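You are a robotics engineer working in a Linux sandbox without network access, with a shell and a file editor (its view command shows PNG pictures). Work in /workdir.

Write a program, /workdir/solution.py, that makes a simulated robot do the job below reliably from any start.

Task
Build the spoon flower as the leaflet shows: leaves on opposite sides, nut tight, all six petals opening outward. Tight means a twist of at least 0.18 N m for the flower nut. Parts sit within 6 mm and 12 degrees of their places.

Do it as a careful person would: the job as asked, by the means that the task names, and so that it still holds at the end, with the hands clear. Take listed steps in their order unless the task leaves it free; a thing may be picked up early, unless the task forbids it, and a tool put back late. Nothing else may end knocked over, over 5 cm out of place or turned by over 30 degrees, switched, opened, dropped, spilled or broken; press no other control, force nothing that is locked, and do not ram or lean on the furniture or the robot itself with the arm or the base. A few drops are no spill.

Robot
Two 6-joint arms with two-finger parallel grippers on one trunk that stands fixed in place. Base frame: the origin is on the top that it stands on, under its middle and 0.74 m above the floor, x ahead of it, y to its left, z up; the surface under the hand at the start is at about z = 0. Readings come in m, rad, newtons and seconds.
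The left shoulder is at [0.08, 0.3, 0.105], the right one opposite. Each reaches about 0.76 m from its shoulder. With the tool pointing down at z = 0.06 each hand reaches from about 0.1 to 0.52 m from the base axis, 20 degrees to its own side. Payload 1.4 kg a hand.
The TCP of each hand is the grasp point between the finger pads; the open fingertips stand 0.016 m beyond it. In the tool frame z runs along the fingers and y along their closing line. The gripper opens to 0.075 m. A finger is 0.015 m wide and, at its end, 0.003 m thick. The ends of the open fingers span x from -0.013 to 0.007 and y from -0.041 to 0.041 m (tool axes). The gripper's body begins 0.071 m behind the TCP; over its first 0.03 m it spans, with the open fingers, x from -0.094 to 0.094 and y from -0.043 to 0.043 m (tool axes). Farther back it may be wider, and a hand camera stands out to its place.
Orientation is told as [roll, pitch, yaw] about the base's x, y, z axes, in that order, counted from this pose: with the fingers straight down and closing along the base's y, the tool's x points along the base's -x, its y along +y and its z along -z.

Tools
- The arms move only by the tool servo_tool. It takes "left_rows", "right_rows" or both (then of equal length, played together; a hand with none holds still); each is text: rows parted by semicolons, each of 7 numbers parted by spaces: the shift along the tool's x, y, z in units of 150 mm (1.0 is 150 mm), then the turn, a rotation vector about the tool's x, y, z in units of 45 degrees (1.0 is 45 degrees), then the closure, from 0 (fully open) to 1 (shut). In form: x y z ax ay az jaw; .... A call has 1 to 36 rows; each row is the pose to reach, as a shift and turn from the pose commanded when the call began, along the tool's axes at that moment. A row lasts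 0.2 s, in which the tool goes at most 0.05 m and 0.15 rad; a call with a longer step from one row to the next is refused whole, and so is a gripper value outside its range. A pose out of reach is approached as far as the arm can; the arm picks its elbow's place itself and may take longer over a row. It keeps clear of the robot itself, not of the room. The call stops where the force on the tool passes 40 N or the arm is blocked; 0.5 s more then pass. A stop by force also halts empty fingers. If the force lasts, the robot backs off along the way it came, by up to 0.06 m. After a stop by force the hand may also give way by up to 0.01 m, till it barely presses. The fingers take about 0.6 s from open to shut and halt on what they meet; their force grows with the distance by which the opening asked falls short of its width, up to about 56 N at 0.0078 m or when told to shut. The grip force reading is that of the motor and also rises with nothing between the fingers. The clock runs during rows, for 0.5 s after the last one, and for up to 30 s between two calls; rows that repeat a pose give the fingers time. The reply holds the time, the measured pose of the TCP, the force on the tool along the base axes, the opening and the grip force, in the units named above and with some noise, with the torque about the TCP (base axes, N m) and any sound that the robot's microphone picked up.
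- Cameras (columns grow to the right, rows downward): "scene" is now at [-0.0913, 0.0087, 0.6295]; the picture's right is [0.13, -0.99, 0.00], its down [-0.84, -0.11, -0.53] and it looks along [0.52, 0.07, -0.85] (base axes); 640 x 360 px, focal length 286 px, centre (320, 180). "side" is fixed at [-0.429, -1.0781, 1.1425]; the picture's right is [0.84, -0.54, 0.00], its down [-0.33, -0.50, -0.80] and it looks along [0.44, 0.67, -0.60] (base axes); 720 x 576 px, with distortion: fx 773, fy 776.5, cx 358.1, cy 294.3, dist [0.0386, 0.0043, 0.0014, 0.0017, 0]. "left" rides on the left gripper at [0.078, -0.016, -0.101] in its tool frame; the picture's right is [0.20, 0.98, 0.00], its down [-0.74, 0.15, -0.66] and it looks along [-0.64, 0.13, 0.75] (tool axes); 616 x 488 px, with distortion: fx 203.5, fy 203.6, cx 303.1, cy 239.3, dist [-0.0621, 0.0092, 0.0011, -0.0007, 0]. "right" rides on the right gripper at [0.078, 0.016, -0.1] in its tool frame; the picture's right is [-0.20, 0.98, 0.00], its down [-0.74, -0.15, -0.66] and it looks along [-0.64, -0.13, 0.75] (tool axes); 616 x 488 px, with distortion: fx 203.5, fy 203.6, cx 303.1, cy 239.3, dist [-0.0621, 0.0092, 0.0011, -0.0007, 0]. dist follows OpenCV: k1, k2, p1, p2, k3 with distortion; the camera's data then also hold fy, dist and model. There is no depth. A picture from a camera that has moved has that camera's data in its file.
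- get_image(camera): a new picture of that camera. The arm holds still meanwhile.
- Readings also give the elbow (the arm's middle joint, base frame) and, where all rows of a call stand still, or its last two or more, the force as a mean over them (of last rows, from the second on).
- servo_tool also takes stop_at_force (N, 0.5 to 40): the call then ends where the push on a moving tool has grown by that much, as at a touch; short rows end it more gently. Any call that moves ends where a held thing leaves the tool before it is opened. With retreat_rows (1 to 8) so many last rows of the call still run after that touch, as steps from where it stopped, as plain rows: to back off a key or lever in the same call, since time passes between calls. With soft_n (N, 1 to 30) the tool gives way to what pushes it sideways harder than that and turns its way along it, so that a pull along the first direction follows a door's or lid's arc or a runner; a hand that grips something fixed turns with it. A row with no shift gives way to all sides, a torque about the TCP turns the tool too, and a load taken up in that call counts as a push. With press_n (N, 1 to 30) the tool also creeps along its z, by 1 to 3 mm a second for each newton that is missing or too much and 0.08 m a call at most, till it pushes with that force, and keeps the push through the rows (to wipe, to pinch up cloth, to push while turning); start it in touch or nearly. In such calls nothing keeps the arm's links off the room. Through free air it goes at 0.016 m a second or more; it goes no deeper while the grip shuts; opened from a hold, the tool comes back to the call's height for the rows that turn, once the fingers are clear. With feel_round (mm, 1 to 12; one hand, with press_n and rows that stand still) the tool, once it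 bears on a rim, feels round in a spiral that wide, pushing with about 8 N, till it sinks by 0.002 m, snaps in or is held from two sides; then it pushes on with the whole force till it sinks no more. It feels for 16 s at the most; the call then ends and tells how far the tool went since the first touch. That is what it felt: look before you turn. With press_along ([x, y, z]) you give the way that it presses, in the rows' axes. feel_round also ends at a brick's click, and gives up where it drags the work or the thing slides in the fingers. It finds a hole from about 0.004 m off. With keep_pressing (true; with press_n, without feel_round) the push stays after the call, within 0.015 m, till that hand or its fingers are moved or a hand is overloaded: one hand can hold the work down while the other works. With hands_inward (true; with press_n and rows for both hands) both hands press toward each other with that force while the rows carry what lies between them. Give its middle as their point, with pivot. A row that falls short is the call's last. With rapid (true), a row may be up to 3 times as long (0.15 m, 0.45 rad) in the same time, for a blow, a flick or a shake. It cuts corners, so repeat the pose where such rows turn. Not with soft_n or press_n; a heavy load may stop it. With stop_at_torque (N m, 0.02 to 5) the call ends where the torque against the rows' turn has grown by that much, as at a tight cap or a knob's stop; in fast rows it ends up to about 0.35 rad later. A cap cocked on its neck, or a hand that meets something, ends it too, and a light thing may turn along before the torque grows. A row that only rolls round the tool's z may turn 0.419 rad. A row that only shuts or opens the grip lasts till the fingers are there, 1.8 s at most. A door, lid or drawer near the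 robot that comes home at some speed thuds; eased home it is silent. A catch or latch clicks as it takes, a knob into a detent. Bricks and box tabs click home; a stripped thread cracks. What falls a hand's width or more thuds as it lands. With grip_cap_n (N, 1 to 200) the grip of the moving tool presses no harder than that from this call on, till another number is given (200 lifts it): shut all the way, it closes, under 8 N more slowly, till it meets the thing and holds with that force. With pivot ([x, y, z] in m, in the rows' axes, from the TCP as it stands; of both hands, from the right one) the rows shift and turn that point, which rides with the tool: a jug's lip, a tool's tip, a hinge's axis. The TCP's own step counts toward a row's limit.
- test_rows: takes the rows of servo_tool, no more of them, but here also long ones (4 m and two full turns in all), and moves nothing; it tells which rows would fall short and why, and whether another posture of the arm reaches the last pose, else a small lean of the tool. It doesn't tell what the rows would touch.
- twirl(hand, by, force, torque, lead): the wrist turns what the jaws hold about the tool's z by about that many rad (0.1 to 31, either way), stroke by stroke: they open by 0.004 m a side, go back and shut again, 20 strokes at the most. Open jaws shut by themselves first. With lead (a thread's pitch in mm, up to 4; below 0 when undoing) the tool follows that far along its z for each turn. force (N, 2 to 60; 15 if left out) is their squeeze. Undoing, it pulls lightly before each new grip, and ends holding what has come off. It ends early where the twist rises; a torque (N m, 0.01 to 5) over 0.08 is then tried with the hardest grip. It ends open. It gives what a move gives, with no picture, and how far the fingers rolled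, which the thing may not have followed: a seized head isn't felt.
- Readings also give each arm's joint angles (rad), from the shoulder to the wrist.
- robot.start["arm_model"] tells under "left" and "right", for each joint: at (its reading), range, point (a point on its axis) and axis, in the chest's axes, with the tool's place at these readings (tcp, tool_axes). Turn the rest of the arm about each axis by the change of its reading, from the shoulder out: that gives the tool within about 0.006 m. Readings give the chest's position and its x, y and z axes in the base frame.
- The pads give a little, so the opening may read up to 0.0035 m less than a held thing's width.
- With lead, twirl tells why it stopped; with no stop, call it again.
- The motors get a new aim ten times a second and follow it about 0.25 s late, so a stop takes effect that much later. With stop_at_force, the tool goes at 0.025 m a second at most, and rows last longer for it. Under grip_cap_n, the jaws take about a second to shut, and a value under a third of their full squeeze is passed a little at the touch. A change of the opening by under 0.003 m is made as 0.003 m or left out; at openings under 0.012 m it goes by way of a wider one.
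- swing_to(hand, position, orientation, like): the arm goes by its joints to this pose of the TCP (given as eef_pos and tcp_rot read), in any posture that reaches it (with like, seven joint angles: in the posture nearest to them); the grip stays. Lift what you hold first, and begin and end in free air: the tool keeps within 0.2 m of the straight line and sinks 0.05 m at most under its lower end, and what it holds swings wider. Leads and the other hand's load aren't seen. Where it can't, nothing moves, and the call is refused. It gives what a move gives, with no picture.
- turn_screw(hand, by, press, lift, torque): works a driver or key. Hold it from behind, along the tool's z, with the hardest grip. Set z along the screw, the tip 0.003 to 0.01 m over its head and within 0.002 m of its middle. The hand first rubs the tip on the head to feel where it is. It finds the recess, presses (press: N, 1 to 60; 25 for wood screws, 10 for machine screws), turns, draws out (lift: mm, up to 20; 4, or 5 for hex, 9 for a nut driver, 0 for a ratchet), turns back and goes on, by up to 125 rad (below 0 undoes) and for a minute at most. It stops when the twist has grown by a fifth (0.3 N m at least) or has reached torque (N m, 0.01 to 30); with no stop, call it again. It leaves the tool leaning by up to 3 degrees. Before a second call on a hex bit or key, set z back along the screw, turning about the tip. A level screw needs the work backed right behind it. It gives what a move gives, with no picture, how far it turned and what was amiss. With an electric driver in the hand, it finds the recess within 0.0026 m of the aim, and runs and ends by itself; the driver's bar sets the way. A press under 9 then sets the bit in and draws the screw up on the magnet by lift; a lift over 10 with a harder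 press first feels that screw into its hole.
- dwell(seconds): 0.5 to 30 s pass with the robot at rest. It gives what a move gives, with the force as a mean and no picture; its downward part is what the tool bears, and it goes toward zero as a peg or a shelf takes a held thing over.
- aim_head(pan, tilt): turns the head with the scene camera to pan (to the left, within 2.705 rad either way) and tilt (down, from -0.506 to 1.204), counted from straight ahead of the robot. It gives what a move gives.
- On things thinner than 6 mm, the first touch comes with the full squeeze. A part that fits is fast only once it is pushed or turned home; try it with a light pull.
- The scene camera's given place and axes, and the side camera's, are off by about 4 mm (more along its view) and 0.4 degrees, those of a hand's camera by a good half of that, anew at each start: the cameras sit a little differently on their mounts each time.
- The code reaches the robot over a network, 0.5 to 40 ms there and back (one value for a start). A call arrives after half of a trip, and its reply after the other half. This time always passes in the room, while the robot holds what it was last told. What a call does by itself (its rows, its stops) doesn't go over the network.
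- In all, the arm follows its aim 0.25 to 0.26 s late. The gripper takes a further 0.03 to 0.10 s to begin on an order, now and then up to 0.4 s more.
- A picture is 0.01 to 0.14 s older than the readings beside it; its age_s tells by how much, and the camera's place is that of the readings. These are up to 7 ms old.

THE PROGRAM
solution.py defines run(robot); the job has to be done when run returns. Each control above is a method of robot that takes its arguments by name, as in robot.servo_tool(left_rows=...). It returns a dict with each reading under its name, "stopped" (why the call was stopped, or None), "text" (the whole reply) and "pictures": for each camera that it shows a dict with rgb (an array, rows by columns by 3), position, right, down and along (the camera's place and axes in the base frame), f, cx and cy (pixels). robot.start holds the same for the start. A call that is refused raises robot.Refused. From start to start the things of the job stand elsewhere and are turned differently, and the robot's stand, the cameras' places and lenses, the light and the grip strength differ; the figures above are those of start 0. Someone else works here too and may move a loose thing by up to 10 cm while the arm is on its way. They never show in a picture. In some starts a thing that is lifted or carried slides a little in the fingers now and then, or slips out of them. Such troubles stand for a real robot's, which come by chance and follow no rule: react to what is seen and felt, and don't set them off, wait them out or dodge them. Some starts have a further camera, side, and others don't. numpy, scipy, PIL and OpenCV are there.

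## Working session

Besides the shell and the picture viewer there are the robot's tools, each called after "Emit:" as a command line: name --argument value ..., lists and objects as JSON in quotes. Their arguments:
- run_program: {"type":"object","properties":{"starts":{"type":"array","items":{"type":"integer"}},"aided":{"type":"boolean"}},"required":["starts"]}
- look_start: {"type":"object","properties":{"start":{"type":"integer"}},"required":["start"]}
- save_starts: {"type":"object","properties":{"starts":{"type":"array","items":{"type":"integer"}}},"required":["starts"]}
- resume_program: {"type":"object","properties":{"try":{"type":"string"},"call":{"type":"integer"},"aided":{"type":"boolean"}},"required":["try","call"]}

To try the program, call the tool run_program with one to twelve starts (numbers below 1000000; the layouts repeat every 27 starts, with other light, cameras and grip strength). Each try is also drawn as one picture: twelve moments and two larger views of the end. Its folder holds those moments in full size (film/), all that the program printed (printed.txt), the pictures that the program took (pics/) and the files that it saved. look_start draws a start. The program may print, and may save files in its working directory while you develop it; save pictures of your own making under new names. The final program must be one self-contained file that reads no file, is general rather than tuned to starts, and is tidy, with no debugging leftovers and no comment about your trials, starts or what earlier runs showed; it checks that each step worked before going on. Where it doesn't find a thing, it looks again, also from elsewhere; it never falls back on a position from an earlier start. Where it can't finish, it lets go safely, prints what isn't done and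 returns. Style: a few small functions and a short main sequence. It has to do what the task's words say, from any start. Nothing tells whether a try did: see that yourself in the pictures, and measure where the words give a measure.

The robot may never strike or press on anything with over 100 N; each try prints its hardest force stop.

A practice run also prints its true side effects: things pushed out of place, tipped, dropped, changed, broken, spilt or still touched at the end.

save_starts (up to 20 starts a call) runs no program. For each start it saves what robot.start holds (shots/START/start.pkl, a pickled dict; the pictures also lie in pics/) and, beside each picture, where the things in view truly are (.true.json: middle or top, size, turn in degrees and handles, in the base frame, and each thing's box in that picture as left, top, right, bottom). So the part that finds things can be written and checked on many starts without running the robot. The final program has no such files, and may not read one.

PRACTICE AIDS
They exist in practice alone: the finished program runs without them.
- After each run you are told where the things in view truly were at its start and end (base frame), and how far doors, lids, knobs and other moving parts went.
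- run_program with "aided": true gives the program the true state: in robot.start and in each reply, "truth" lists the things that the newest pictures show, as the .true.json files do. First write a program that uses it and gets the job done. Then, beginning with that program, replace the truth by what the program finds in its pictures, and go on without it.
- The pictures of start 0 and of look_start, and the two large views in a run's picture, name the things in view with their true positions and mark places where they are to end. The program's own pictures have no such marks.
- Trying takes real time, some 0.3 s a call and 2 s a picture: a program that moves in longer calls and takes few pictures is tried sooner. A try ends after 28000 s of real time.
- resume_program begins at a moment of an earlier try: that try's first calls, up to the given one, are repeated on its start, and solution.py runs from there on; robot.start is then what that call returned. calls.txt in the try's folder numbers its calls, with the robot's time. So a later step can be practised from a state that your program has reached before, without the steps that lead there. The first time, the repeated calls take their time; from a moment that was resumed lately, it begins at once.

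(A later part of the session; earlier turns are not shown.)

```bash
cd /workdir; cat src/i_find.py src/j_survey.py
```

```text
# ---------------------------------------------------------------- finding things in pictures

# Colours, as two channels less those of the bench.
COLOURS = {"bench": (0, 0), "wood": (0.34, 0.75), "green": (-0.65, 0.15), "orange": (0.8, 0.95), "yellow": (0.35, 1.5),
           "steel": (-0.07, -0.22), "slate": (-0.15, -0.48)}
STEEL = list(COLOURS).index("steel")
# Each kind of thing: its colour and the pitches in which it can lie.
KINDS = {"stand": ("slate", [0]), "stem board": ("wood", [0]), "petal board": ("wood", [0]),
         "holder": ("steel", [0, 180]), "petal": ("steel", [58, -130, 0]), "leaf": ("green", [20, -160]),
         "sleeve": ("green", [0, 90]), "disc": ("orange", [0]), "nut": ("yellow", [0, 93, 180])}
# Turns that leave a part's outline much the same.
TWINS = {kind: [frame @ turn(axis, np.pi) @ inv(frame) for axis in "xyz"] for kind, frame in BOWLS.items()}
TWINS["holder"] = turn("z", np.array([15, 30, 45]) * DEG)
PITCH = 3 * MM


def grid(x, y, z, pitch):
    return np.stack(np.meshgrid(*[np.arange(a, b + pitch / 2, pitch) for a, b in (x, y, z)], indexing="ij"), -1)


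def bench_tone(views, cells):
    """The tone in which these pictures mostly show the cells."""
    tone = np.vstack([sample(tones(view), view.project(cells))[view.shows(view.project(cells))] for view in views])
    usual = np.median(tone, 0)
    for share in 0.6, 0.4, 0.3, 0.2, 0.2:
        usual = tone[np.argsort((abs(tone - usual) / [0.5, 0.1, 0.15]).max(1))[:int(len(tone) * share) + 1]].mean(0)
    return usual


def colours(tone, widest):
    """The number of each pixel's colour. Grey areas that are wider than any part get a number of their own."""
    label = norm(tone[:, :, None, 1:] - np.float32(list(COLOURS.values())), axis=-1).argmin(-1).astype(np.uint8)
    for ground, scale in (0, [0.3, 9, 9]), (1, [9, 9, 0.2]):    # steel mirrors the bench and the wood, but not quite
        odd = np.zeros(label.shape)
        for width in 9, 2, 1, 1:
            bare = np.float32((label == ground) & (odd < width))
            usual = cv2.blur(bare[..., None] * tone, (91, 91)) / (cv2.blur(bare, (91, 91))[..., None] + 1e-3)
            odd = norm((tone - usual) / np.float32(scale), axis=-1)
        label[(label == ground) & (odd > 1)] = STEEL
    grey = cv2.morphologyEx(np.uint8(label >= STEEL), cv2.MORPH_CLOSE, np.ones((7, 7)))
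    wide = cv2.distanceTransform(np.uint8(cv2.distanceTransform(grey, cv2.DIST_L2, 3) < widest / 2), cv2.DIST_L2, 3) < widest / 2
    label[wide & (label == STEEL)] = len(COLOURS)
    return label


def vote(view, cells, labels):
    """The label that the view sees at each cell, and how much its vote weighs."""
    pixels = view.project(cells)
    return sample(labels, pixels.round()), view.shows(pixels) / np.maximum(norm(cells - view.eye, axis=-1), 0.25) ** 3


class Votes:
    """For each small cell above the bench, the share of the cameras that see it in each colour."""

    def __init__(self, views, end):
        self.cells = grid((-0.05, 0.7), (end - 0.9, end + 0.03), (0, 0.06), PITCH).astype(np.float32)
        self.share = np.zeros((len(COLOURS),) + self.cells.shape[:-1], np.float32)
        self.weight, self.views = np.full_like(self.share[0], 10), []
        self.likely, self.checked = np.ones_like(self.weight[..., :1]), []
        cells = self.cells[30:180:3, 50:-10:3, 0]
        self.bench = {arm: bench_tone([view for view in views if view.arm is arm], cells) for arm in {v.arm for v in views}}
        for view in views:
            self.add(view)

    def add(self, view):
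        self.views.append(view)
        view.colours = colours(tones(view) - self.bench[view.arm], int(view.f[0] * 0.06 / view.eye[2]))
        lines = np.float32([cv2.pyrDown(cv2.GaussianBlur(each, (0, 0), 1.5)) for each in edge_maps(view)])
        view.lines = np.int8((lines - lines.mean(0)).clip(max=127))
        for row, cells in enumerate(self.cells.reshape(len(self.cells), -1, 3)):
            seen, weight = (each.reshape(self.weight.shape[1:]) for each in vote(view, cells, view.colours))
            weight *= seen < len(COLOURS)
            self.weight[row] += weight
            self.share[:, row] += (np.equal.outer(range(len(COLOURS)), seen) - self.share[:, row]) * (weight / self.weight[row])

    def discount(self, clutter):
        """Makes the colours count less where large things stand and on the arms' base plates."""
        spots = self.cells[..., :1, :2]
        plates = [(abs(spots - shoulder[:2]) < [0.04, 0.105]).all(-1) for shoulder in SHOULDER.values()]
        tall = cKDTree(clutter[clutter[:, 2] > 0.04, :2]).query(spots)[0] < 5 * MM
        self.likely[plates[0] | plates[1] | ndimage.binary_opening(tall, np.ones((13, 13, 1)))] = 0.25

    def at(self, colour, points):
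        index = np.moveaxis((points - self.cells[0, 0, 0]) / PITCH, -1, 0)
        return ndimage.map_coordinates(self.share[list(COLOURS).index(colour)], index, order=1, mode="nearest")

    def suit(self, kind, pitch, T, count=150):
        """How much more of its colour there is inside than around a thing in each of these poses."""
        inside, outside = (self.at(KINDS[kind][0], apply(T, points[:count])) for points in probes(kind, pitch)[1:])
        return (inside - outside).mean(-1)

    def peaks(self, kind, count):
        """Places where the kind's colour stands out in a patch of about its size."""
        size = np.sort(np.ptp(SHAPES[kind].points, axis=0))[0 if kind == "stand" else 1] / PITCH / 3.5
        share = self.share[list(COLOURS).index(KINDS[kind][0]), ..., :6 if kind in FIXTURES else None] * self.likely
        patch = ndimage.gaussian_filter(share, (size, size, 1)) - ndimage.gaussian_filter(share, (2 * size, 2 * size, 1))
        top = patch.max(2)
        i, j = np.nonzero((top == ndimage.maximum_filter(top, int(2 * size) + 1)) & (top > 0.025))
        return self.cells[i, j, patch[i, j].argmax(1)][np.argsort(-top[i, j])[:count]].astype(float)

    def tiles(self):
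        """Places all over the bench, wherever there is a trace of steel."""
        used = (ndimage.uniform_filter(self.share[STEEL, :, :, 3], 9) > 0.1) & (self.likely[..., 0] == 1)
        some = np.s_[RNG.integers(12)::12, RNG.integers(12)::12]
        return self.cells[:, :, 3][some][used[some]].astype(float)

    def nearest(self, point):
        return sorted((v for v in self.views if v.shows(v.project(point))), key=lambda v: norm(v.eye - point))[:8]


@functools.cache
def probes(kind, pitch):
    """The pose of a thing that lies at the origin in that pitch, its points just inside its outline and others just outside."""
    lying = np.eye(4) if kind in FIXTURES else resting(kind, pitch)
    skin = apply(lying, SHAPES[kind].skin)
    skin = skin[skin[:, 2] < (0.021 if kind == "stand" else 1)]
    width, seen = np.ptp(skin[:, 1]), skin[RNG.integers(len(skin), size=9000)]
    step = unit(RNG.normal(size=seen.shape) * [1, 1, 0]) * RNG.uniform(6 * MM, 6 * MM + width / 5, (len(seen), 1))
    outside = cKDTree(skin[:, :2]).query((seen + step)[:, :2])[0] > 4 * MM
    return lying, *(apply(inv(lying), points[outside][:150]) for points in (seen, seen + step))


def guess(votes, kind, pitch, place, yaw):
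    """The pose near that place and yaw that best suits the votes, and how well it does."""
    lying, inside, _ = probes(kind, pitch)
    size = np.ptp(apply(lying, inside)[:, :2], axis=0).max()
    tries = RNG.uniform(-1, 1, (300, 4)) * [size / 5, size / 5, 8 * MM, np.pi / 2] + [*place[:2], 5 * MM, yaw]
    for scale in 0.7, 0.4, 0.2, 0.1, 0:
        tries[:, 2] = tries[:, 2].clip(0, 11 * MM * (size < 0.1))
        T = shift(*tries[:, :3].T) @ turn("z", tries[:, 3]) @ lying
        merit = votes.suit(kind, pitch, T)
        order = np.argsort(-merit)
        tries = tries[order[:20]].repeat(8, 0) + RNG.normal(0, scale, (160, 4)) * [size / 12, size / 12, 8 * MM, 0.4]
    return T[order[0]], merit[order[0]]


def on_lines(views, edges, T):
    """How well these edges of a thing lie on lines in the pictures, for each of its poses."""
    points, total, count = apply(T, np.r_[edges[:, 0], edges[:, 0] + edges[:, 1] * MM]), 0, len(edges)
    for view in views:
        pixels, ahead = np.split(view.project(points), 2, 1)
        direction, shown = np.round(heading(ahead - pixels) * 8 / np.pi + 4).astype(int) % 8, view.shows(pixels)
        at = np.ravel_multi_index((direction, *np.moveaxis(np.round(pixels / 2).astype(int), -1, 0)[::-1]), view.lines.shape, "clip")
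        total, count = total + (view.lines.take(at) * shown).sum(1), count + shown.sum(1)
    return total / count / 255


def trace_petal(votes, pitch, place):
    """The pose of a petal near that place, by its sharp edges: as it mirrors what is around, its colour tells little."""
    def jolted(T, scale):
        jolts = shift(*RNG.normal(0, scale * 4 * MM, (3, len(T))))
        jolts[:, :3, :3] = Rotation.from_rotvec(RNG.normal(0, scale * 0.15, (len(T), 3))).as_matrix()
        return T @ BOWLS["petal"] @ jolts @ inv(BOWLS["petal"])

    edges, lying = SHAPES["petal"].edges, resting("petal", pitch)
    edges = edges[(edges[:, 2] * edges[:, 3]).sum(1) < 0.3]
    edges = edges[np.unique(np.round(edges[:, 0] / (6 * MM)), axis=0, return_index=True)[1]]
    spots = RNG.uniform([-22, -22, 0], [22, 22, 12], (2500, 3)) * MM + place * [1, 1, 0]
    T = jolted(shift(*spots.T) @ turn("z", RNG.uniform(0, 2 * np.pi, 2500)) @ shift(*-(lying @ BOWLS["petal"])[:2, 3]) @ lying, 0.7)
    for scale, keep in (1, 40), (0.7, 30), (0.5, 20), (0.3, 10), (0, 1):
        T = T[np.argsort(-on_lines(votes.nearest(place), edges, T) - 0.12 * votes.suit("petal", pitch, T, 40))[:keep]]
        T = np.r_[T, jolted(T.repeat(15, 0), scale)]
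    return T[0]


def examine(votes, kind, place, earlier=(), rounds=1):
    """The part of that kind that best suits the pictures of that place.
    Its score is the share of its edges that they show, and less if its colour is lacking."""
    shape, (colour, pitches), views = SHAPES[kind], KINDS[kind], votes.nearest(place)

    def best_of(poses, reaches=(5, 4, 3, 2, 2, 1.5)):
        return best_fit(shape, poses, views, [8 * MM] * 3 + [10 * DEG] * 3, reaches, loose=1.2 * MM, colour=colour)

    if kind == "petal":
        guesses, reaches = [trace_petal(votes, pitch, place) for pitch in pitches], (5,)
    else:
        guesses = [guess(votes, kind, pitch, place, yaw) for pitch in pitches for yaw in (0, np.pi)]
        guesses, reaches = [T for T, merit in guesses if merit > 0.15], (10, 8, 6, 6)
    if len(views) < 2 or not guesses:
        return Part(kind, shift(*place), 0)
    T, met = best_of(guesses, reaches + (4, 3, 2, 2, 1.5))
    for _ in range(rounds if met.mean() > 0.28 else 0):
        T, met = best_of([T, *earlier] + [T @ twin for twin in TWINS.get(kind, ())])
        jolts = RNG.normal(size=(3, 6)) * np.repeat([1.5 * MM, 5 * DEG], 3)
        T, met = best_of([T] + [T @ shift(*shape.middle) @ twist(jolt) @ shift(*-shape.middle) for jolt in jolts])
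    return Part(kind, T, met.mean() + 0.8 * min(0, votes.suit(kind, pitch_of(Part(kind, T)), T) - 0.25))


def clutter(views, things, end):
    """Points on all else that stands on the bench: columns as high as most cameras see something unknown."""
    cells = grid((0.13, 0.73), (end - 0.9, end - 0.04), (0, 0.28), 2 * PITCH).astype(np.float32)
    known = np.vstack([apply(thing.T, thing.shape.skin) for thing in things])
    against, votes = np.zeros((2,) + cells.shape[:-1], np.float32)
    for view in views:
        printed = norm(np.gradient(tones(view)[..., 0]), axis=0) > 0.04
        unknown = cv2.morphologyEx(np.uint8(printed | (view.colours > 0)), cv2.MORPH_CLOSE, np.ones((13, 13)))
        covered = np.zeros_like(unknown)
        for thing in things:
            for solid in thing.shape.solids:
                pixels = view.project(apply(thing.T, solid.points))
                cv2.fillConvexPoly(covered, cv2.convexHull(pixels.astype(np.int32)), 1)
        seen, weight = vote(view, cells, unknown & ~cv2.dilate(covered, np.ones((7, 7))))
        against, votes = against + weight * (1 - seen), votes + weight
    filled = np.minimum.accumulate(against <= 0.3 * votes, -1)
    filled &= filled[..., 2:3] & (cKDTree(known[:, :2]).query(cells[..., :1, :2])[0] > 0.01)
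    return cells[filled & ~ndimage.binary_erosion(filled)].astype(float)
# ---------------------------------------------------------------- looking over the bench

def bench_end(view):
    """The y of the bench's left end."""
    cells = grid((-0.05, 0.5), (-0.2, 1.1), (0, 0), 4 * MM)[:, :, 0]
    pixels = view.project(cells)
    tone, shown = sample(tones(view), pixels), view.shows(pixels)
    usual = np.median(tone[shown & (abs(cells) < 0.2).all(-1)], 0)
    bare = shown & (abs(tone - usual) < [0.55, 0.1, 0.15]).all(-1)
    label = cv2.connectedComponents(bare.astype(np.uint8))[1]
    bare &= np.bincount(label.ravel())[label] > 400
    return cells[0, np.flatnonzero(bare.sum(0) > 8)[-1], 1]


def wake(world):
    """Lifts both hands and finds the bench's end, which the left arm may hide in any one picture."""
    world.robot.aim_head(pan=0.4, tilt=1.05)
    views = [world.look()]
    for arm in world.arms:
        if abs(arm.q[0]) > 0.4:         # turned aside, it may reach past the bench, so it first draws in
            arm.travel(np.r_[arm.q[0], np.array([-15, 107, 85]) * DEG, arm.q[4:]])
        arm.travel(FOLDED + [arm.q[0].clip(-0.4, 0.4), 0, 0, 0, 0, 0])
    views.append(world.look())
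    world.left.travel(FOLDED - [0.4, 0, 0, 0, 0, 0])
    world.end = max(bench_end(view) for view in views + [world.look()])
    world.limits[1, 1] = world.end + 0.045


def outlooks(arm, points, distances, rises):
    """Random hand poses in reach, and their cameras, that look down on one of the points from those distances and slopes."""
    def draw(low, high):
        return RNG.uniform(low, high, 30000)

    camera = (shift(*RNG.choice(points, 30000).T) @ turn("z", draw(-np.pi, np.pi)) @ turn("y", np.arccos(-draw(*rises)))
              @ shift(z=-np.exp(draw(*np.log(distances)))) @ turn("z", draw(-np.pi, np.pi))
              @ turn("x", draw(-0.3, 0.7)) @ turn("y", draw(-0.7, 0.7)))
    camera = camera[slack(arm.joints(camera @ inv(arm.mount()))) > 0.12]
    return camera @ inv(arm.mount()), camera


def in_sight(arm, cameras, targets, margin):
    """Which targets lie in the picture of each camera pose, by that margin beside the arm's own hand."""
    P = apply(inv(cameras), targets)
    shown = (abs(P[..., :2]) + 2 * margin < [1.3, 1.05] * P[..., 2:]).all(-1)
    for solid in hand_solids(arm.gap):
        shown[shown] = ~solid.hides(arm.mount()[:3, 3], apply(arm.mount(), P[shown]), margin)
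    return shown


def lookouts(world, arm, targets, count, covered, height):
    """Hand poses that show the targets from near by, above all those that are little covered so far."""
    hand, camera = outlooks(arm, targets, (height - 0.07, 0.42), (0.7, 1))
    q, eye = arm.joints(hand), camera[:, :3, 3]
    good = np.flatnonzero((camera[:, 2, 2] < -0.55) & (abs(eye[:, 2] - height) < 0.09) & (hand[:, 2, 3] > height - 0.11))[:2500]
    good = good[world.space(arm, alone=True).clearance(q[good], arm.gap) > 15 * MM]
    q, hand, eye = q[good], hand[good], eye[good, None]
    worth = in_sight(arm, camera[good], targets, 5 * MM) * eye[..., 2] / np.maximum(norm(targets - eye, axis=-1), height) ** 5
    chosen = []
    for _ in range(count if len(good) else 0):
        best = np.log(20 + covered + worth).sum(1).argmax()
        chosen.append(best)
        covered += worth[best]
        worth[norm(eye - eye[best], axis=(1, 2)) < 0.08] *= 0.2
    return hand[sorted(chosen, key=lambda i: q[i, 5])]


def tour(world, counts, height, used=()):
    """So many pictures of the work place by each hand's camera, from about that height, to add to those already used."""
    targets = grid((0.02, 0.62), (world.end - 0.76, world.end), (0, 0), 0.05).reshape(-1, 3)
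    targets = targets[cKDTree(world.clutter).query(targets)[0] > 0.02]
    views, covered = [], np.zeros(len(targets))
    for view in used:
        covered += view.shows(view.project(targets)) * view.eye[2] / np.maximum(norm(targets - view.eye, axis=1), height) ** 5
    for arm, count in zip((world.right, world.left), counts):
        for T in lookouts(world, arm, targets, count, covered, height):
            with contextlib.suppress(Failed):
                world.move(arm, T)
                views.append(world.look(arm))
        world.park(arm)
    return views


def high_tour(world):
    """A tour on which the hands keep above all that may stand on the bench."""
    for arm in world.arms:
        world.park(arm)
    top = world.stand.shape.points[:, 2].max() + 6 * MM
    world.clutter = np.vstack([world.clutter, grid((0.26, 0.54), (-0.8, 1), (top, top), 0.01).reshape(-1, 3),
                               grid((0.54, 0.8), (-0.8, 1), (0.2, 0.28), 0.01).reshape(-1, 3)])
    return tour(world, (10, 13), 0.27)


def viewpoint(space, point, eyes, rises, size):
    """The hand pose from which the camera adds most to what these eyes tell of a thing of that size at the point.
    It looks down at a slope between the rises. Returns the doubt that is left and the pose."""
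    def told(eye):
        ray = unit(point - eye)
        return (np.eye(3) - ray[:, :, None] * ray[:, None]) / np.maximum(norm(point - eye, axis=1), 0.1 + size)[:, None, None] ** 2

    arm = space.arm
    hand, camera = outlooks(arm, [point], (0.09 + size, 0.5), rises)
    good = in_sight(arm, camera, point, 20 * MM)[:, 0]
    hand, eye = hand[good], camera[good, :3, 3]
    doubt = np.trace(inv(told(np.reshape(eyes, (-1, 3))).sum(0) + told(eye) + 5 * np.eye(3)), axis1=1, axis2=2)
    for some in np.array_split(np.argsort(doubt), 1 + len(doubt) // 100):
        sight = point + unit(eye[some] - point)[:, None] * np.arange(size, 0.09 + size, 2 * MM)[:, None]
        some = some[space.tree.query(sight)[0].min(1) > 3 * MM]
        for i in some[space.clearance(arm.joints(hand[some]), arm.gap) > 10 * MM]:
            if apart(np.c_[np.linspace(point, eye[i], 60), np.zeros(60)], space.other) > 3 * MM:
                return doubt[i], hand[i]
    return np.inf, None


def look_closer(world, point, count, rises, size, used=()):
    """Near pictures of a point from different sides, and from others than those already used."""
    views = []
    for _ in range(count):
        eyes = [view.eye for view in [*used, *views]]
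        doubt, T, arm = min(((*viewpoint(world.space(arm, alone=True), point, eyes, rises, size), arm) for arm in world.arms),
                            key=first)
        with contextlib.suppress(Failed):
            if T is not None:
                world.move(arm, T)
                if apart(np.c_[np.linspace(point, (T @ arm.mount())[:3, 3], 30), np.full(30, size)], world.space(arm).other) < 0:
                    world.park(world.other(arm))
                views.append(world.look(arm))
    return views


def find_fixtures(world, views):
    """Finds the stand and the boards, and by them the errors of the arms. The boards are much alike, so both ways are tried."""
    def score(kind, T):
        return np.concatenate([evidence(SHAPES[kind], T, view, 2)[2] for view in views]).mean()

    votes, poses, trials = Votes(views, world.end), [], []
    for kind in FIXTURES:
        places = [p for p in votes.peaks(kind, 8) if all(norm(p[:2] - T[:2, 3]) > 0.1 for T in poses)]
        T, merit = max((guess(votes, kind, 0, p, yaw) for p in places for yaw in (0, np.pi / 2)),
                       key=lambda each: each[1], default=(None, 0))
        if merit < 0.15:
            raise Failed(f"the {kind} is not in sight")
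        poses.append(T)
    for reaches in (50, 40, 30, 24, 18), (24, 18):
        things = [Part(kind, T) for kind, T in zip(FIXTURES, poses)]
        calibrate(world, views, things, reaches + (12, 8, 4, 3, 2))
        for thing in things:
            thing.score, thing.T = max(((score(thing.kind, T), T) for T in thing.T @ turn("z", [0, np.pi])), key=first)
        trials.append(things)
        poses = [things[k].T for k in (0, 2, 1)]
    things = max(trials, key=lambda things: sum(thing.score for thing in things))
    calibrate(world, views, things, (18, 12, 8, 6, 4, 3, 2, 2))
    if min(score(thing.kind, thing.T) for thing in things) < 0.42:
        raise Failed("the pictures of the stand and the boards do not agree")
    return things


def missing(world, kind):
    return sum(STEPS[step][0] == kind for step in world.to_do()) - len(world.loose(kind))


def find_parts(world, votes, kind, places, earlier):
    """Adds the missing parts of a kind that lie at these places or where they were seen earlier.
    Doubtful ones are looked at again from near by."""
    def is_new(part, others):
        alike = [apply(p.T, p.shape.skin) for p in others if p.kind == "stand" or KINDS[p.kind][0] == KINDS[kind][0]]
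        skin = apply(part.T, part.shape.skin)
        return (cKDTree(np.vstack(alike)).query(skin)[0] < 4 * MM).mean() < 0.35 and skin[:, 2].mean() > 0 > skin[:, 2].min() - 0.03

    def by_score(parts):
        return sorted(parts, key=lambda part: -part.score)

    def away(place, parts):
        return all(norm(place - part.middle) > 0.025 for part in parts if part.kind == kind)

    found = []
    guesses = [examine(votes, kind, part.middle, [part.T]) for part in earlier if part.kind == kind and away(part.middle, world.parts)]
    guesses += [examine(votes, kind, place) for place in places if away(place, world.parts + votes.checked)]
    for part in by_score(guesses):
        if sum(each.score > 0.52 for each in found) < missing(world, kind) and part.score > 0.28 and is_new(part, world.parts + found):
            if part.score < 0.62:
                for view in look_closer(world, part.middle, 2, (0.55, 1), 0.04):
                    votes.add(view)
                part = examine(votes, kind, part.middle, [part.T], 3)
                if part.score < 0.36:
                    votes.checked.append(part)
            if all(norm(part.middle - each.middle) > 0.01 for each in found):
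                found.append(part)
    for part in by_score(found):
        if missing(world, kind) and part.score > 0.42 and is_new(part, world.parts):
            world.parts.append(part)


def find_loose(world, votes, earlier):
    """Finds the parts for the steps that are left. While some are missing, it looks from further places."""
    for attempt in range(3):
        for view in tour(world, (3, 8), 0.19, votes.views):
            votes.add(view)
        for kind in "holder", "petal", "leaf", "sleeve", "disc", "nut":
            if missing(world, kind):
                find_parts(world, votes, kind, votes.peaks(kind, 2 * len(world.loose(kind)) + 2 * missing(world, kind) + 6 + 6 * attempt), earlier)
        if missing(world, "petal"):
            find_parts(world, votes, "petal", votes.tiles(), [])
        if len(world.parts) == len(FIXTURES) + len(world.to_do()):
            break


def flats(stand, views):
    """How far the stem's flats are turned in the stand's frame, by the steps in tone across the stem."""
    turns, cells = np.arange(-30, 30) * DEG, grid((0, 0), (-7 * MM, 7 * MM), (0.135, 0.166), 0.1 * MM)[0]
    merit = np.zeros(len(turns))
    for view in views:
        eye = apply(inv(stand), view.eye)[0]
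        strip = sample(tones(view), view.project(apply(stand @ turn("z", heading(eye)), cells)))
        step = np.sqrt(np.median(norm(np.gradient(ndimage.uniform_filter1d(strip, 30, 1), axis=0), axis=-1), 1))
        step -= ndimage.gaussian_filter1d(step, 8)
        angles = wrap(turns - heading(eye), np.pi / 3)[:, None] + np.array([-90, -30, 30, 90]) * DEG
        corners = np.sin(angles) / (1 / (4.65 * MM) - np.cos(angles) / norm(eye[:2]))
        alone = np.minimum(np.diff(corners, prepend=-1), np.diff(corners, append=1)).clip(max=MM) / (2 * MM) + 0.5
        shifts = np.linspace(-MM, MM, 21)[:, None, None]
        merit += (alone * np.interp(corners + shifts, cells[:, 0, 1], step)).sum(-1).max(0)
    return turns[merit.argmax()]


def by_leaves(stand, votes):
    """How far the stand is turned in its frame, by where the pictures show its leaves."""
    turns, skin = np.arange(-180, 180, 2) * DEG, stand.shape.skin
    blades = skin[(norm(skin[:, :2], axis=1) > 0.035) & (abs(skin[:, 2] - 0.1) < 0.055)][::20]
    points = apply(stand.T @ turn("z", turns), blades)
    seen = [vote(view, points, view.colours) for view in votes.views]
    return turns[sum(weight * (label == list(COLOURS).index("green")) for label, weight in seen).sum(1).argmax()]


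def level(part):
    """Takes a part that seems nearly to lie as it would on level ground to do just that."""
    up = turn("y", pitch_of(part) * DEG)[2, :3]
    lean = np.cross(up, part.T[2, :3])
    if norm(lean) * np.ptp(part.shape.points, axis=0).max() < 4 * MM:
        part.T = part.T @ shift(*part.shape.middle) @ twist(np.r_[0, 0, 0, lean]) @ shift(*-part.shape.middle)


def survey(world):
    """Looks over the bench and finds the stand, the loose parts and all that is in the way."""
    stand, known, views = world.stand, world.stand.T, high_tour(world)
    things = find_fixtures(world, views)
    votes = Votes(views, world.end)
    stand.T = shift(*things[0].T[:2, 3]) @ turn("z", heading(stand.T[:3, 0]))
    if LEAF in world.built:
        stand.T = stand.T @ turn("z", by_leaves(stand, votes))
    earlier, world.parts = world.parts, [stand] + things[1:]
    world.clutter = clutter(views, world.parts, world.end)
    votes.discount(world.clutter)
    world.limits[0, 2] = 0.045          # till the loose parts are known, the hands keep above them
    find_loose(world, votes, earlier)
    near = look_closer(world, apply(stand.T, [0, 0, 0.16])[0], 4, (0.1, 0.6), 0.035 if HOLDER in world.built else 0.012)
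    world.limits[0, 2] = -1
    calibrate(world, votes.views + near, world.parts, (12, 10, 8, 6, 4, 3, 2, 2, 1.5))
    for part in world.parts[len(FIXTURES):]:
        level(part)
    yaw = heading(stand.T[:3, 0])
    if LEAF not in world.built:
        yaw = wrap(yaw + flats(stand.T, near) + np.pi / 2, np.pi / 3) - np.pi / 2
    stand.T = shift(*stand.T[:3, 3]) @ turn("z", yaw)
    if LEAF in world.built and (abs(untwist(inv(known) @ stand.T)) < np.repeat([3 * MM, 10 * DEG], 3)).all():
        stand.T = known
    world.clutter = clutter(views, world.parts, world.end)
```

```bash
cd /workdir; cat src/k_pick.py src/l_mount.py src/m_main.py
```

```text
# ---------------------------------------------------------------- picking parts up

FORCE, UP, BACK = 40, shift(z=LIFT), shift(z=-LIFT)


def check_hold(arm, part):
    if not -4.5 * MM < arm.gap - part.width < 2.5 * MM:
        raise Failed(f"the {part.kind} is not in the {arm.side} hand as it should be")


def close_on(world, arm, part, pose, width):
    """From close by, looks whether the part is still there, and shuts the hand on it in that pose."""
    start, giver = arm.pose, part.arm
    arm.settle(start, 1.5 * MM)
    screens = [(hand_solids(giver.gap), giver.pose)] if giver else []
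    spread = [3 * MM] * 3 + [3 * DEG] * 3 if giver else [4 * MM, 4 * MM, 1.5 * MM, 1e-4, 1e-4, 8 * DEG]
    views, frame = [world.look(arm)], shift(*part.middle)
    T, met = max((fit(part.shape, part.T, views, spread, reaches + (4, 3, 2, 2, 1.5), screens, frame=frame)
                  for reaches in ((), (14, 8))), key=lambda each: each[1].mean())
    if met.mean() < 0.25:
        raise Failed(f"the {part.kind} is no longer where it was")
    goal = T @ pose
    near = shift(*unit((start - part.T @ pose)[:3, 3]) * 9 * MM) @ goal
    arm.glide(start, near, 4 * MM)
    arm.settle(near, 1.2 * MM, 5)
    arm.glide(near, goal)
    if norm((arm.pose - goal)[:3, 3]) > 2 * MM:
        arm.settle(goal, 2 * MM, 4)
    x, _, z = (inv(arm.pose) @ goal)[:3, 3]
    arm.grip(0, 200 if part.kind == "petal" else FORCE)
    part.arm, part.hold, part.width = arm, shift(x, 0, z) @ inv(pose), width
    check_hold(arm, part)


def take(world, arm, part, choice):
    """Picks a part off the bench with the best of these grasps."""
    goal = part.T @ choice.poses[0]
    world.open(arm, choice.width + SPARE)
    world.make_room(arm, goal)
    world.move(arm, UP @ goal)
    arm.settle(UP @ goal, 1.5 * MM)
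    close_on(world, arm, part, choice.poses[0], choice.width)
    arm.glide(arm.pose, shift(z=0.045) @ goal, 8 * MM)
    check_hold(arm, part)


def put(world, arm, place):
    """Sets the part that the arm holds down in that pose."""
    part = world.held(arm)
    goal = shift(z=0.5 * MM) @ place @ inv(part.hold)
    world.make_room(arm, goal)
    world.move(arm, UP @ goal)
    arm.settle(UP @ goal, 1.5 * MM)
    arm.glide(UP @ goal, goal, 3 * MM)
    part.arm, part.T = None, shift(*(arm.pose - goal)[:2, 3]) @ place
    arm.grip(part.width + SPARE)
    arm.glide(goal, UP @ goal, 8 * MM)


def relocate(world, part, taker, wanted):
    helper, choice, place = better_place(world, part, taker, wanted)
    take(world, helper, part, choice)
    put(world, helper, place)


def pick_up(world, arm, part, wanted):
    """Picks a part up with one of the wanted grasps; if need be, it is first put in a better place."""
    for _ in range(3):
        choice = to_pick(world.space(arm, [part], alone=True), part.T, wanted, MM)
        if len(choice.poses):
            return take(world, arm, part, choice)
        relocate(world, part, arm, wanted)
    raise Failed(f"the {part.kind} cannot be picked up as it has to be")


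@functools.cache
def offers():
    """Easy poses of the right hand between the two arms."""
    batches = (forward("right", q[slack(q) > 15 * DEG]) for q in RNG.uniform(LOW, HIGH, (20, 20000, 6)))
    return np.concatenate([poses[(abs(poses[:, :3, 3] - [0.28, 0, 0.21]) < [0.17, 0.3, 0.13]).all(1)] for poses in batches])


def beside(pose, width, wanted):
    """The wanted grasps that the left hand can take while the right one holds the part in that pose."""
    left, right = hand_balls("left", wanted.width + SPARE), hand_balls("right", width + SPARE)
    for balls in left, right:
        balls[2 * len(FINGER_BALLS):, 3] += 6 * MM
    room = apart(carry(wanted.poses, left), carry(pose, right)) - 3 * MM
    reached = (slack(backward("left", offers()[:300, None] @ inv(pose) @ wanted.poses)) > 15 * DEG).mean(0)
    return wanted.rated(np.minimum(room, (reached - 0.015) * 0.1), 0)


def meeting(world, part, wanted):
    """The pose in which the right hand is to hold the part out, and the grasp with which the left one takes it."""
    wanted = beside(inv(part.hold), part.width, wanted)
    T, which = RNG.choice(offers(), 20000) @ part.hold, RNG.integers(len(wanted.poses), size=20000)
    hands = [(world.right, T @ inv(part.hold), part.width + SPARE), (world.left, T @ wanted.poses[which], wanted.width + SPARE)]
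    good = np.flatnonzero(slack(world.left.joints(hands[1][1])) > 10 * DEG)[:500]
    room, bodies = [], []
    for arm, poses, gap in hands:
        stations = [(poses[good], gap), (poses[good] @ BACK, gap)]
        room.append(room_along(world.space(arm, [part], alone=True), stations))
        pieces = [body(arm, arm.joints(poses), gap) for poses, _ in stations]
        balls = np.concatenate([each for hand, links in pieces for each in (hand, links + BERTH)], 1)
        bodies.append(balls[:, balls[0, :, 3] > 0.012])
    room = np.min(room + [apart(*bodies) - 10 * MM], 0)
    if room.max() < 2 * MM:
        raise Failed(f"no room to hand the {part.kind} over")
    best = good[(np.minimum(room, 12 * MM) + wanted.merit[which[good]] - T[good, 2, 3] / 50 - (room < 2 * MM)).argmax()]
    return T[best], wanted.poses[which[best]]


def hand_over(world, part, wanted):
    """Passes a part from the right hand to the left one."""
    left, right = world.arms
    T, pose = meeting(world, part, wanted)
    world.open(left, wanted.width + SPARE)
    giving, gap = T @ inv(part.hold), part.width + SPARE
    world.move(right, giving)
    right.settle(giving, 1.5 * MM)
    part.T = right.pose @ part.hold
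    world.follow(left, left.joints(part.T @ pose @ BACK))
    left.settle(part.T @ pose @ BACK, 1.5 * MM)
    close_on(world, left, part, pose, wanted.width)
    right.grip(gap)
    right.glide(giving, giving @ BACK, 6 * MM)


def swung(T, pad, degrees):
    """The poses of a held part that has swung between the pads."""
    return pad @ turn("y", np.array(degrees) * DEG) @ inv(pad) @ T


def inspect(world, part):
    """Shows the part in the left hand to the right camera from several sides, to learn how it lies between the pads."""
    left, right = world.arms
    mirror = np.diag([1, -1, 1, 1])
    poses = RNG.choice(mirror @ offers() @ mirror, 400)
    middles = apply(poses @ part.hold, part.shape.middle)[:, 0]
    room = world.space(left, alone=True).clearance(left.joints(poses), left.gap, part.load())
    pose = poses[(5 * np.minimum(room, 0.03) - norm(middles - [0.25, -0.1, 0.08], axis=1)).argmax()]
    world.move(left, pose)
    left.settle(pose, 1)
    views, T = [world.look(left)], left.pose @ part.hold
    for _ in range(3):
        post = viewpoint(world.space(right), apply(T, part.shape.middle)[0], [view.eye for view in views], (0.2, 1), 0.04)[1]
        with contextlib.suppress(Blocked):
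            if post is not None:
                world.follow(right, right.joints(post))
                views.append(world.look(right))
    pad = left.pose @ PAD
    options = dict(views=views, spread=[2 * MM] * 3 + [6 * DEG] * 3, reaches=(8, 5, 5, 4, 3, 2, 2, 1.5, 1.5),
                   screens=[(hand_solids(left.gap), left.pose)], frame=pad)
    T = best_fit(part.shape, swung(T, pad, range(-48, 49, 12)), **options)[0]
    T, met = search(part.shape, T, **options)
    if met.mean() < 0.35:
        raise Failed(f"the {part.kind} is not seen in the left hand")
    part.hold = inv(left.pose) @ T


@functools.lru_cache(8)
def first_grasp(world, kind, pitch, wanted):
    """The arm that is to pick a part up, and its grasps: the left one if it can at once hold it as wanted."""
    choice = from_above(kind, pitch, wanted)
    if len(choice.poses):
        return world.left, choice
    choice = from_above(kind, pitch, grasps(kind, False)[0])
    fitting = np.array([beside(pose, choice.width, wanted).best for pose in choice.poses]).clip(min=-1)
    return world.right, choice.rated(fitting - fitting.max(initial=-0.5) + 4 * MM, 0)


def fetch(world, kind, wishes):
    """Gets the handiest part of that kind into the left hand, held as in one of the wishes."""
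    plans = []
    for part in world.loose(kind):
        spaces, movable = {arm: world.space(arm, [part], alone=True) for arm in world.arms}, ease(world, part)
        for wanted in wishes:
            arm, choice = first_grasp(world, kind, pitch_of(part), wanted)
            if len(choice.poses):
                merit = max(to_pick(spaces[arm], part.T, choice, MM).best, movable - 0.05, -1) + wanted.best
                plans.append((merit - 0.06 * (arm is world.right), part, wanted, arm, choice))
    if not plans:
        raise Failed(f"there is no {kind} that can be taken")
    _, part, wanted, arm, choice = max(plans, key=first)
    pick_up(world, arm, part, choice)
    if arm is world.right:
        hand_over(world, part, wanted)
    return part


def put_away(world, arm):
    """Sets down what the arm still holds, wherever there is room."""
    part = world.held(arm)
    space, held = world.space(arm, alone=True), Grasps(inv(part.hold)[None], np.zeros(1), part.width)
    for place in free_places(space, part.kind, KINDS[part.kind][1][:1], 1.5):
        if to_pick(space, place, held, 1.5 * MM).best > -1:
            return put(world, arm, place)
    raise Failed(f"no place for the {part.kind}")
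# ---------------------------------------------------------------- mounting parts

STEM_TOP, SOCKET_TOP = 189 * MM, 170 * MM
TURNS = {"sleeve": 18, "leaf": 1, "holder": 6, "disc": 18, "nut": 18, "petal": 1}    # in how many ways each part fits
NUT_RUN, STROKE = 7 * MM, 90 * DEG     # how far the nut runs down the thread, and how far one stroke turns it
TWEAKS = (shift(*np.r_[np.zeros((1, 3)), ring(1.2 * MM, 0, 6), ring(2 * MM, 0, 4, 0.5)].T)
          @ turn("z", np.array([0, 4, -4, 8, -8, 12, -12, 2, -2, 6, -6]) * DEG))
NUT_TILT = 30 * DEG                    # of the hand that turns it
TWIST = 0.25                           # N m; 0.18 counts as tight


def at_height(world, T, height):
    """The same poses at that height over the stand's foot."""
    return shift(z=world.stand.T[2, 3] + height - T[..., 2, 3]) @ T


def rim_of(world, kind, seat):
    """The pose in which a part first meets the stem or its socket."""
    return at_height(world, seat, SOCKET_TOP if kind == "petal" else STEM_TOP)


def release_gap(kind, width):
    return width + (SPARE / 2 if kind == "petal" else SPARE)


def room_to_mount(world, space, kind, seats, poses, width):
    """The clearance with which the hand can bring the part to each seat in each grasp, and let go."""
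    low = at_height(world, seats, np.maximum(seats[:, 2, 3] - world.stand.T[2, 3], 0.145))[:, None]
    above, gap = shift(z=12 * MM) @ rim_of(world, kind, seats)[:, None], release_gap(kind, width)
    stations = [(low @ poses, gap), (above @ poses, width)] + [(low @ poses @ shift(z=-back), gap) for back in (LIFT / 3, LIFT)]
    return room_along(space, stations)


def wishes_for(world, kind, seats):
    """The families of grasps in which a part can be mounted on one of these seats."""
    space = world.space(world.left, alone=True)
    wishes = [choice.rated(room_to_mount(world, space, kind, seats, choice.poses, choice.width).max(0), 1.5 * MM)
              for choice in grasps(kind)]
    return [wanted for wanted in wishes if len(wanted.poses)]


def choose_sides(world):
    """Takes another pair of the stem's flats for the leaves if the arm cannot bring them to the leaflet's pair."""
    def merit(angle):
        seats = world.seat(LEAF) @ turn("z", np.array([[angle], [angle + np.pi]]))
        return min(4 * MM, *[max([from_above("leaf", 20, wanted).best for wanted in wishes_for(world, "leaf", seat)] + [-1])
                             for seat in seats])

    world.stand.T = world.stand.T @ turn("z", max([0, 60 * DEG, -60 * DEG], key=merit))


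def register(world, view, spot, screens):
    """Shifts the view so that it shows the flower around that spot where it is known to be."""
    def merit(start):
        met = shifted_edges(view, view.project(apply(start, points)), normals, reach)[1]
        return met.sum() - (norm(start - stand.T) / (2 * MM)) ** 2

    stand, ray = world.stand, spot - view.eye
    piece, reach = stand.shape.near(apply(inv(stand.T), spot)[0], 0.05), max(6, round(view.f[0] * 7 * MM / norm(ray)))
    points, normals = outline(piece, stand.T, view, screens)
    T = max(shift(*np.outer(unit(ray), np.arange(-6, 6.1, 1.5) * MM)) @ stand.T, key=merit)
    T, met = fit(piece, T, [view], [2.5 * MM] * 3 + [1e-5] * 3, (reach, 3, 2, 2, 1.5), screens, loose=0)
    view.T = stand.T @ inv(T) @ view.T
    return met.mean()


def lookout_posts(world, part, spot):
    """Poses of the right hand from which it sees, across the left camera's view, the spot where the part is to go in."""
    space, posts = world.space(world.right), []
    eyes = [(world.left.pose @ world.left.mount())[:3, 3]]
    for _ in range(2 if part.kind == "petal" else 1):
        T = viewpoint(space, spot, eyes, (0, 0.85), 8 * MM if part.kind == "petal" else 0.03)[1]
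        if T is not None:
            posts.append(T)
            eyes.append((T @ world.right.mount())[:3, 3])
    return posts


def measure(world, part, posts):
    """Finds the held part's pose against the flower in the same pictures, and from it how the hand holds it."""
    left, right = world.arms
    views = [world.look(left)]
    for post in posts:
        with contextlib.suppress(Blocked):
            if norm(right.pose - post) > 0.1:
                world.follow(right, right.joints(post))
            views.append(world.look(right))
    posts.reverse()
    pad, T, hand = left.pose @ PAD, left.pose @ part.hold, (hand_solids(left.gap), left.pose)
    seen = [register(world, view, T[:3, 3], [hand, (part.shape.solids, T)]) for view in views]
    options = dict(screens=[hand, (world.stand.shape.solids, world.stand.T)], loose=0.25 * MM, frame=pad)
    fine, turns = (5, 4, 3, 2, 2, 1.5, 1.5), np.array([0.01, 2 if part.kind == "petal" else 0.01, 0.01]) * DEG
    T, met = fit(part.shape, T, views, np.r_[[2 * MM] * 3, turns], fine, **options)
    if met.mean() < 0.55:       # it may have slid or swung between the pads
        spread = np.r_[4 * MM, 2 * MM, 4 * MM, turns + [0, 4 * DEG, 0]]
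        slid = best_fit(part.shape, swung(T, pad, (-24, -13, -6, 0, 6, 13, 24)), views, spread, (12, 7) + fine, **options)
        T, met = slid if slid[1].mean() > met.mean() + 0.04 else (T, met)
    if max(seen) < 0.3 or met.mean() < 0.3:
        raise Failed(f"the {part.kind} and the flower are not seen where they should be")
    if part.kind == "petal":    # what counts is where its tang is
        T = fit(part.shape.near(0, 22 * MM), T, views, [MM] * 3 + [1e-4] * 3, fine[-4:], options["screens"], 0.1 * MM)[0]
    change, part.hold = untwist(inv(T) @ left.pose @ part.hold), inv(left.pose) @ T
    if norm(change[3:]) > 9 * DEG:
        raise Failed(f"the {part.kind} has swung in the grip")
    return T


def enter(world, part, seat):
    """Lines the held part up over the stem or its socket, by sight, and starts it in."""
    def hand(height):
        return shift(z=height * MM) @ aim @ inv(part.hold)

    arm = world.left
    aim = rim = rim_of(world, part.kind, seat)
    arm.settle(hand(10))
    posts = lookout_posts(world, part, rim[:3, 3] + [0, 0, 5 * MM])
    measure(world, part, posts)
    for offset in np.r_[np.zeros((2, 3)), ring(1.3 * MM, 0, 4), ring(2 * MM, 0, 4, np.pi / 4)]:
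        aim = rim @ shift(*offset)
        for _ in range(4):
            arm.settle(hand(4), 0.4 * MM, 4)
            if norm((measure(world, part, posts) - aim)[:2, 3]) < 0.8 * MM:
                break
        for start, depth in (4, -1.5), (-1.5, -3.5):
            arm.glide(hand(start), hand(depth), 1.1 * MM)
            arm.press(hand(depth), aim[:3, 3], 1.5)
            x, y, z = (measure(world, part, posts) - rim)[:3, 3]
            if z < -2.3 * MM and np.hypot(x, y) < 3 * MM:
                return
            if z > -0.6 * MM:
                break
        arm.glide(arm.pose, shift(z=6 * MM - z) @ arm.pose, 3 * MM)
    raise Failed(f"the {part.kind} does not go in")


def lower(world, part, seat):
    """Takes the started part down as far as the hand has room. Where it catches, it is pressed, then shifted and twisted."""
    def hand(height):
        return shift(z=height) @ way[count - 1] @ tweak @ inv(part.hold)

    def left():
        return (arm.pose - hand(0))[2, 3]

    arm, gap = world.left, release_gap(part.kind, part.width)
    way = shift(z=np.arange((arm.pose @ part.hold - seat)[2, 3].clip(0), -1.5 * MM, -0.5 * MM)) @ seat
    poses = way @ inv(part.hold)
    room = room_along(world.space(arm, alone=True), [(poses, gap), (poses @ BACK, gap)])
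    count = max(1, np.logical_and.accumulate((room > 2 * MM) | (way[:, 2, 3] > 0.145)).sum())
    world.make_room(arm, np.r_[poses[:count], poses[:count] @ BACK])
    for number, tweak in enumerate(TWEAKS):
        if number:
            arm.glide(arm.pose, hand(left() + 3 * MM), 2 * MM)
        before = np.inf
        while 2.5 * MM < left() < before - 1.5 * MM:
            before = left()
            arm.glide(hand(before), hand(max(before - 7 * MM, 0)), 1.5 * MM)
            if left() > max(before - 3 * MM, 2.5 * MM):
                arm.press(hand(left() - MM), (arm.pose @ part.hold)[:3, 3], 2)
        if left() < 4.5 * MM:
            return
    raise Failed(f"the {part.kind} sticks")


def confirm(world, step, seat):
    """Looks whether the part of a step sits at that seat, if in doubt again from elsewhere, and notes what is seen."""
    kind, stand, views = STEPS[step][0], world.stand, []
    shape, middle = SHAPES[kind], apply(seat, SHAPES[kind].middle)[0]
    for _ in range(2):
        world.record(step, seat)
        fresh = look_closer(world, middle, 2, (0.15, 0.75), 0.035, views)
        world.record(step, None)
        for view in fresh:
            register(world, view, middle, [(shape.solids, seat)])
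        views += fresh
        T, met = search(shape, seat, views, [0.5 * MM, 0.5 * MM, MM, 2 * DEG, 2 * DEG, 5 * DEG], (5, 5, 4, 3, 2, 2, 1.5),
                        [(stand.shape.solids, stand.T)])
        if met.mean() > 0.4 and norm((T - seat)[:3, 3]) < 3.5 * MM:
            world.record(step, T if kind in BOWLS else seat @ turn("z", heading((inv(seat) @ T)[:3, 0])))
            return True
    return False


def bring(world, part, seats):
    """Takes the held part, from above and from outside, over the seat that suits the hand best, and returns that seat."""
    arm, kind, grasp = world.left, part.kind, inv(part.hold)
    space = world.space(arm, alone=True)
    room = room_to_mount(world, space, kind, seats, grasp, part.width)[:, 0]
    if room.max() < -1.5 * MM:
        raise Failed(f"the {kind} cannot be mounted as the hand holds it")
    seat = seats[(np.minimum(room, 5 * MM) - abs(arm.joints(seats @ grasp)[:, 4:]).sum(1) * MM).argmax()]
    way = rim_of(world, kind, seat) @ shift(*np.linspace([0, 0, 12], [18 * (kind == "petal"), 0, 36], 7).T * MM) @ grasp
    way = way[:max(1, np.logical_and.accumulate(room_along(space, [(way, part.width)]) > 1.5 * MM).sum())]
    world.make_room(arm, way)
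    world.move(arm, way[-1])
    arm.glide(way[-1], way[0], 5 * MM)
    return seat


def mount(world, step):
    """Fetches the part of a step and puts it on the flower."""
    kind, arm = STEPS[step][0], world.left
    seats = world.seat(step) @ turn("z", np.arange(TURNS[kind]) * 2 * np.pi / TURNS[kind])
    part = fetch(world, kind, wishes_for(world, kind, seats))
    for attempt in range(3):
        if attempt or kind == "petal":
            inspect(world, part)
        seat = bring(world, part, seats)
        try:
            enter(world, part, seat)
            lower(world, part, seat)
            break
        except Failed:
            rise = (rim_of(world, kind, seat) - arm.pose @ part.hold)[2, 3] + 20 * MM
            arm.glide(arm.pose, shift(z=max(rise, 10 * MM)) @ arm.pose, 3 * MM)
            check_hold(arm, part)
            if attempt == 2:
                raise
    pose = arm.pose
    world.parts.remove(part)
    arm.grip(release_gap(kind, part.width))
    arm.glide(pose, pose @ BACK, 5 * MM)
    if not confirm(world, step, seat):
        raise Failed(f"the {kind} is not in its place")


def firm_stroke(arm, path, force):
    """Turns the nut in small steps, the first ones with open fingers, and returns the greatest twist that it met.
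    That shows in how much more the last joint lags behind its command than in free air."""
    lags, most = [], 0
    with contextlib.suppress(Failed):
        for q in path:
            if len(lags) == 4:
                arm.grip(0, force)
            arm.send([q] * 3)
            lags.append(abs(q[5] - arm.q[5]))
            if len(lags) > 5:
                most = max(most, (np.mean(lags[-2:]) - np.mean(lags[1:4])) * STIFFNESS[5] / np.cos(NUT_TILT))
            if most > TWIST:
                break
    return most


def tighten(world):
    """Runs the nut down with a light grip, stroke by stroke, and then twists it tight with a firmer one."""
    def hand(angle, sunk):
        return seat @ shift(z=-sunk) @ turn("z", start - angle) @ shift(z=19 * MM) @ pointing(0, NUT_TILT) @ inv(PAD)

    def swing(angle):
        reached = wrap(heading(hand(0, 0)[:3, 1]) - heading(arm.pose[:3, 1]))
        arm.wiggle(arm.joints(hand(np.linspace(reached, angle, 12), sunk)), fade=0)

    arm, seat, gap = world.left, world.seat(NUT), grasps("nut")[0].width + SPARE
    start = heading(apply(inv(seat), SHOULDER["left"])[0]) + np.pi + STROKE / 2
    world.open(arm, gap)
    world.park(world.right)
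    world.move(arm, hand(STROKE / 2, 0) @ BACK)
    arm.glide(hand(STROKE / 2, 0) @ BACK, hand(STROKE / 2, 0), 4 * MM)
    snug, twist_met, force = False, 0, 30
    for stroke in range(45):
        sunk = min(stroke * 0.3 * MM, NUT_RUN - MM)
        swing(0)
        arm.settle(hand(0, sunk), 1.2 * MM)
        angles = np.linspace(0, STROKE, 31)[1:]
        path = arm.joints(hand(angles, sunk + MM * angles / STROKE))
        if snug:
            twist_met = firm_stroke(arm, path, force)
            snug, force = twist_met > 0.1, force + 7 * (twist_met > 0.1)
        else:
            arm.grip(0, 20)
            try:
                arm.send(path[1::2], stop_at_torque=0.11)
            except Failed:
                snug = True
        arm.grip(gap)
        if twist_met > 0.9 * TWIST:
            break
    swing(STROKE / 2)
    arm.glide(hand(STROKE / 2, sunk), hand(STROKE / 2, sunk) @ BACK, 5 * MM)
    world.tight = twist_met > 0.9 * TWIST and confirm(world, NUT, shift(z=-NUT_RUN) @ seat)
    holder = world.stand.T @ world.built[HOLDER]
    if not world.tight:
        world.record(NUT, seat)
        raise Failed("the nut has not come tight on its seat")
    if not confirm(world, HOLDER, holder):
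        world.record(HOLDER, holder)
# ---------------------------------------------------------------- the job

def review(world, steps):
    """Looks which of these steps are done."""
    for step in steps:
        confirm(world, step, world.stand.T @ world.built[step] if step in world.built else world.seat(step))


def free_hands(world):
    """Sets down what the hands still hold and draws them back."""
    for arm in world.arms:
        part = world.held(arm)
        if part and arm.gap < 1.2 * MM:
            world.parts.remove(part)
        elif part:
            put_away(world, arm)
    for arm in world.arms:
        world.park(arm)


def build(world):
    """Takes the steps that are left, in the leaflet's order."""
    if LEAF not in world.built:
        choose_sides(world)
    for part in world.parts[len(FIXTURES):]:
        if ease(world, part, later=True) < min(ease(world, part) - MM, -2 * MM):    # the flower would shut it off
            relocate(world, part, world.left, grasps(part.kind)[0])
    for step in range(len(STEPS)):
        if step not in world.built:
            mount(world, step)
        if step == NUT and not world.tight:
            tighten(world)
    review(world, range(NUT + 1, len(STEPS) - 1))


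def run(robot):
    world = World(robot)
    for attempt in range(10):
        try:
            if world.end is None:
                wake(world)
            free_hands(world)
            survey(world)
            review(world, world.to_do()[:attempt > 0])
            build(world)
        except (Failed, robot.Refused) as trouble:
            print(f"Trouble: {trouble}.")
        if not world.to_do():
            break
    with contextlib.suppress(Failed, robot.Refused):
        free_hands(world)
    undone = [f"{STEPS[step][0]} (step {step + 1})" for step in world.to_do()] + ["tightening the nut"] * (not world.tight)
    print("Not done: " + ", ".join(undone) if undone else "The flower is built.")
```

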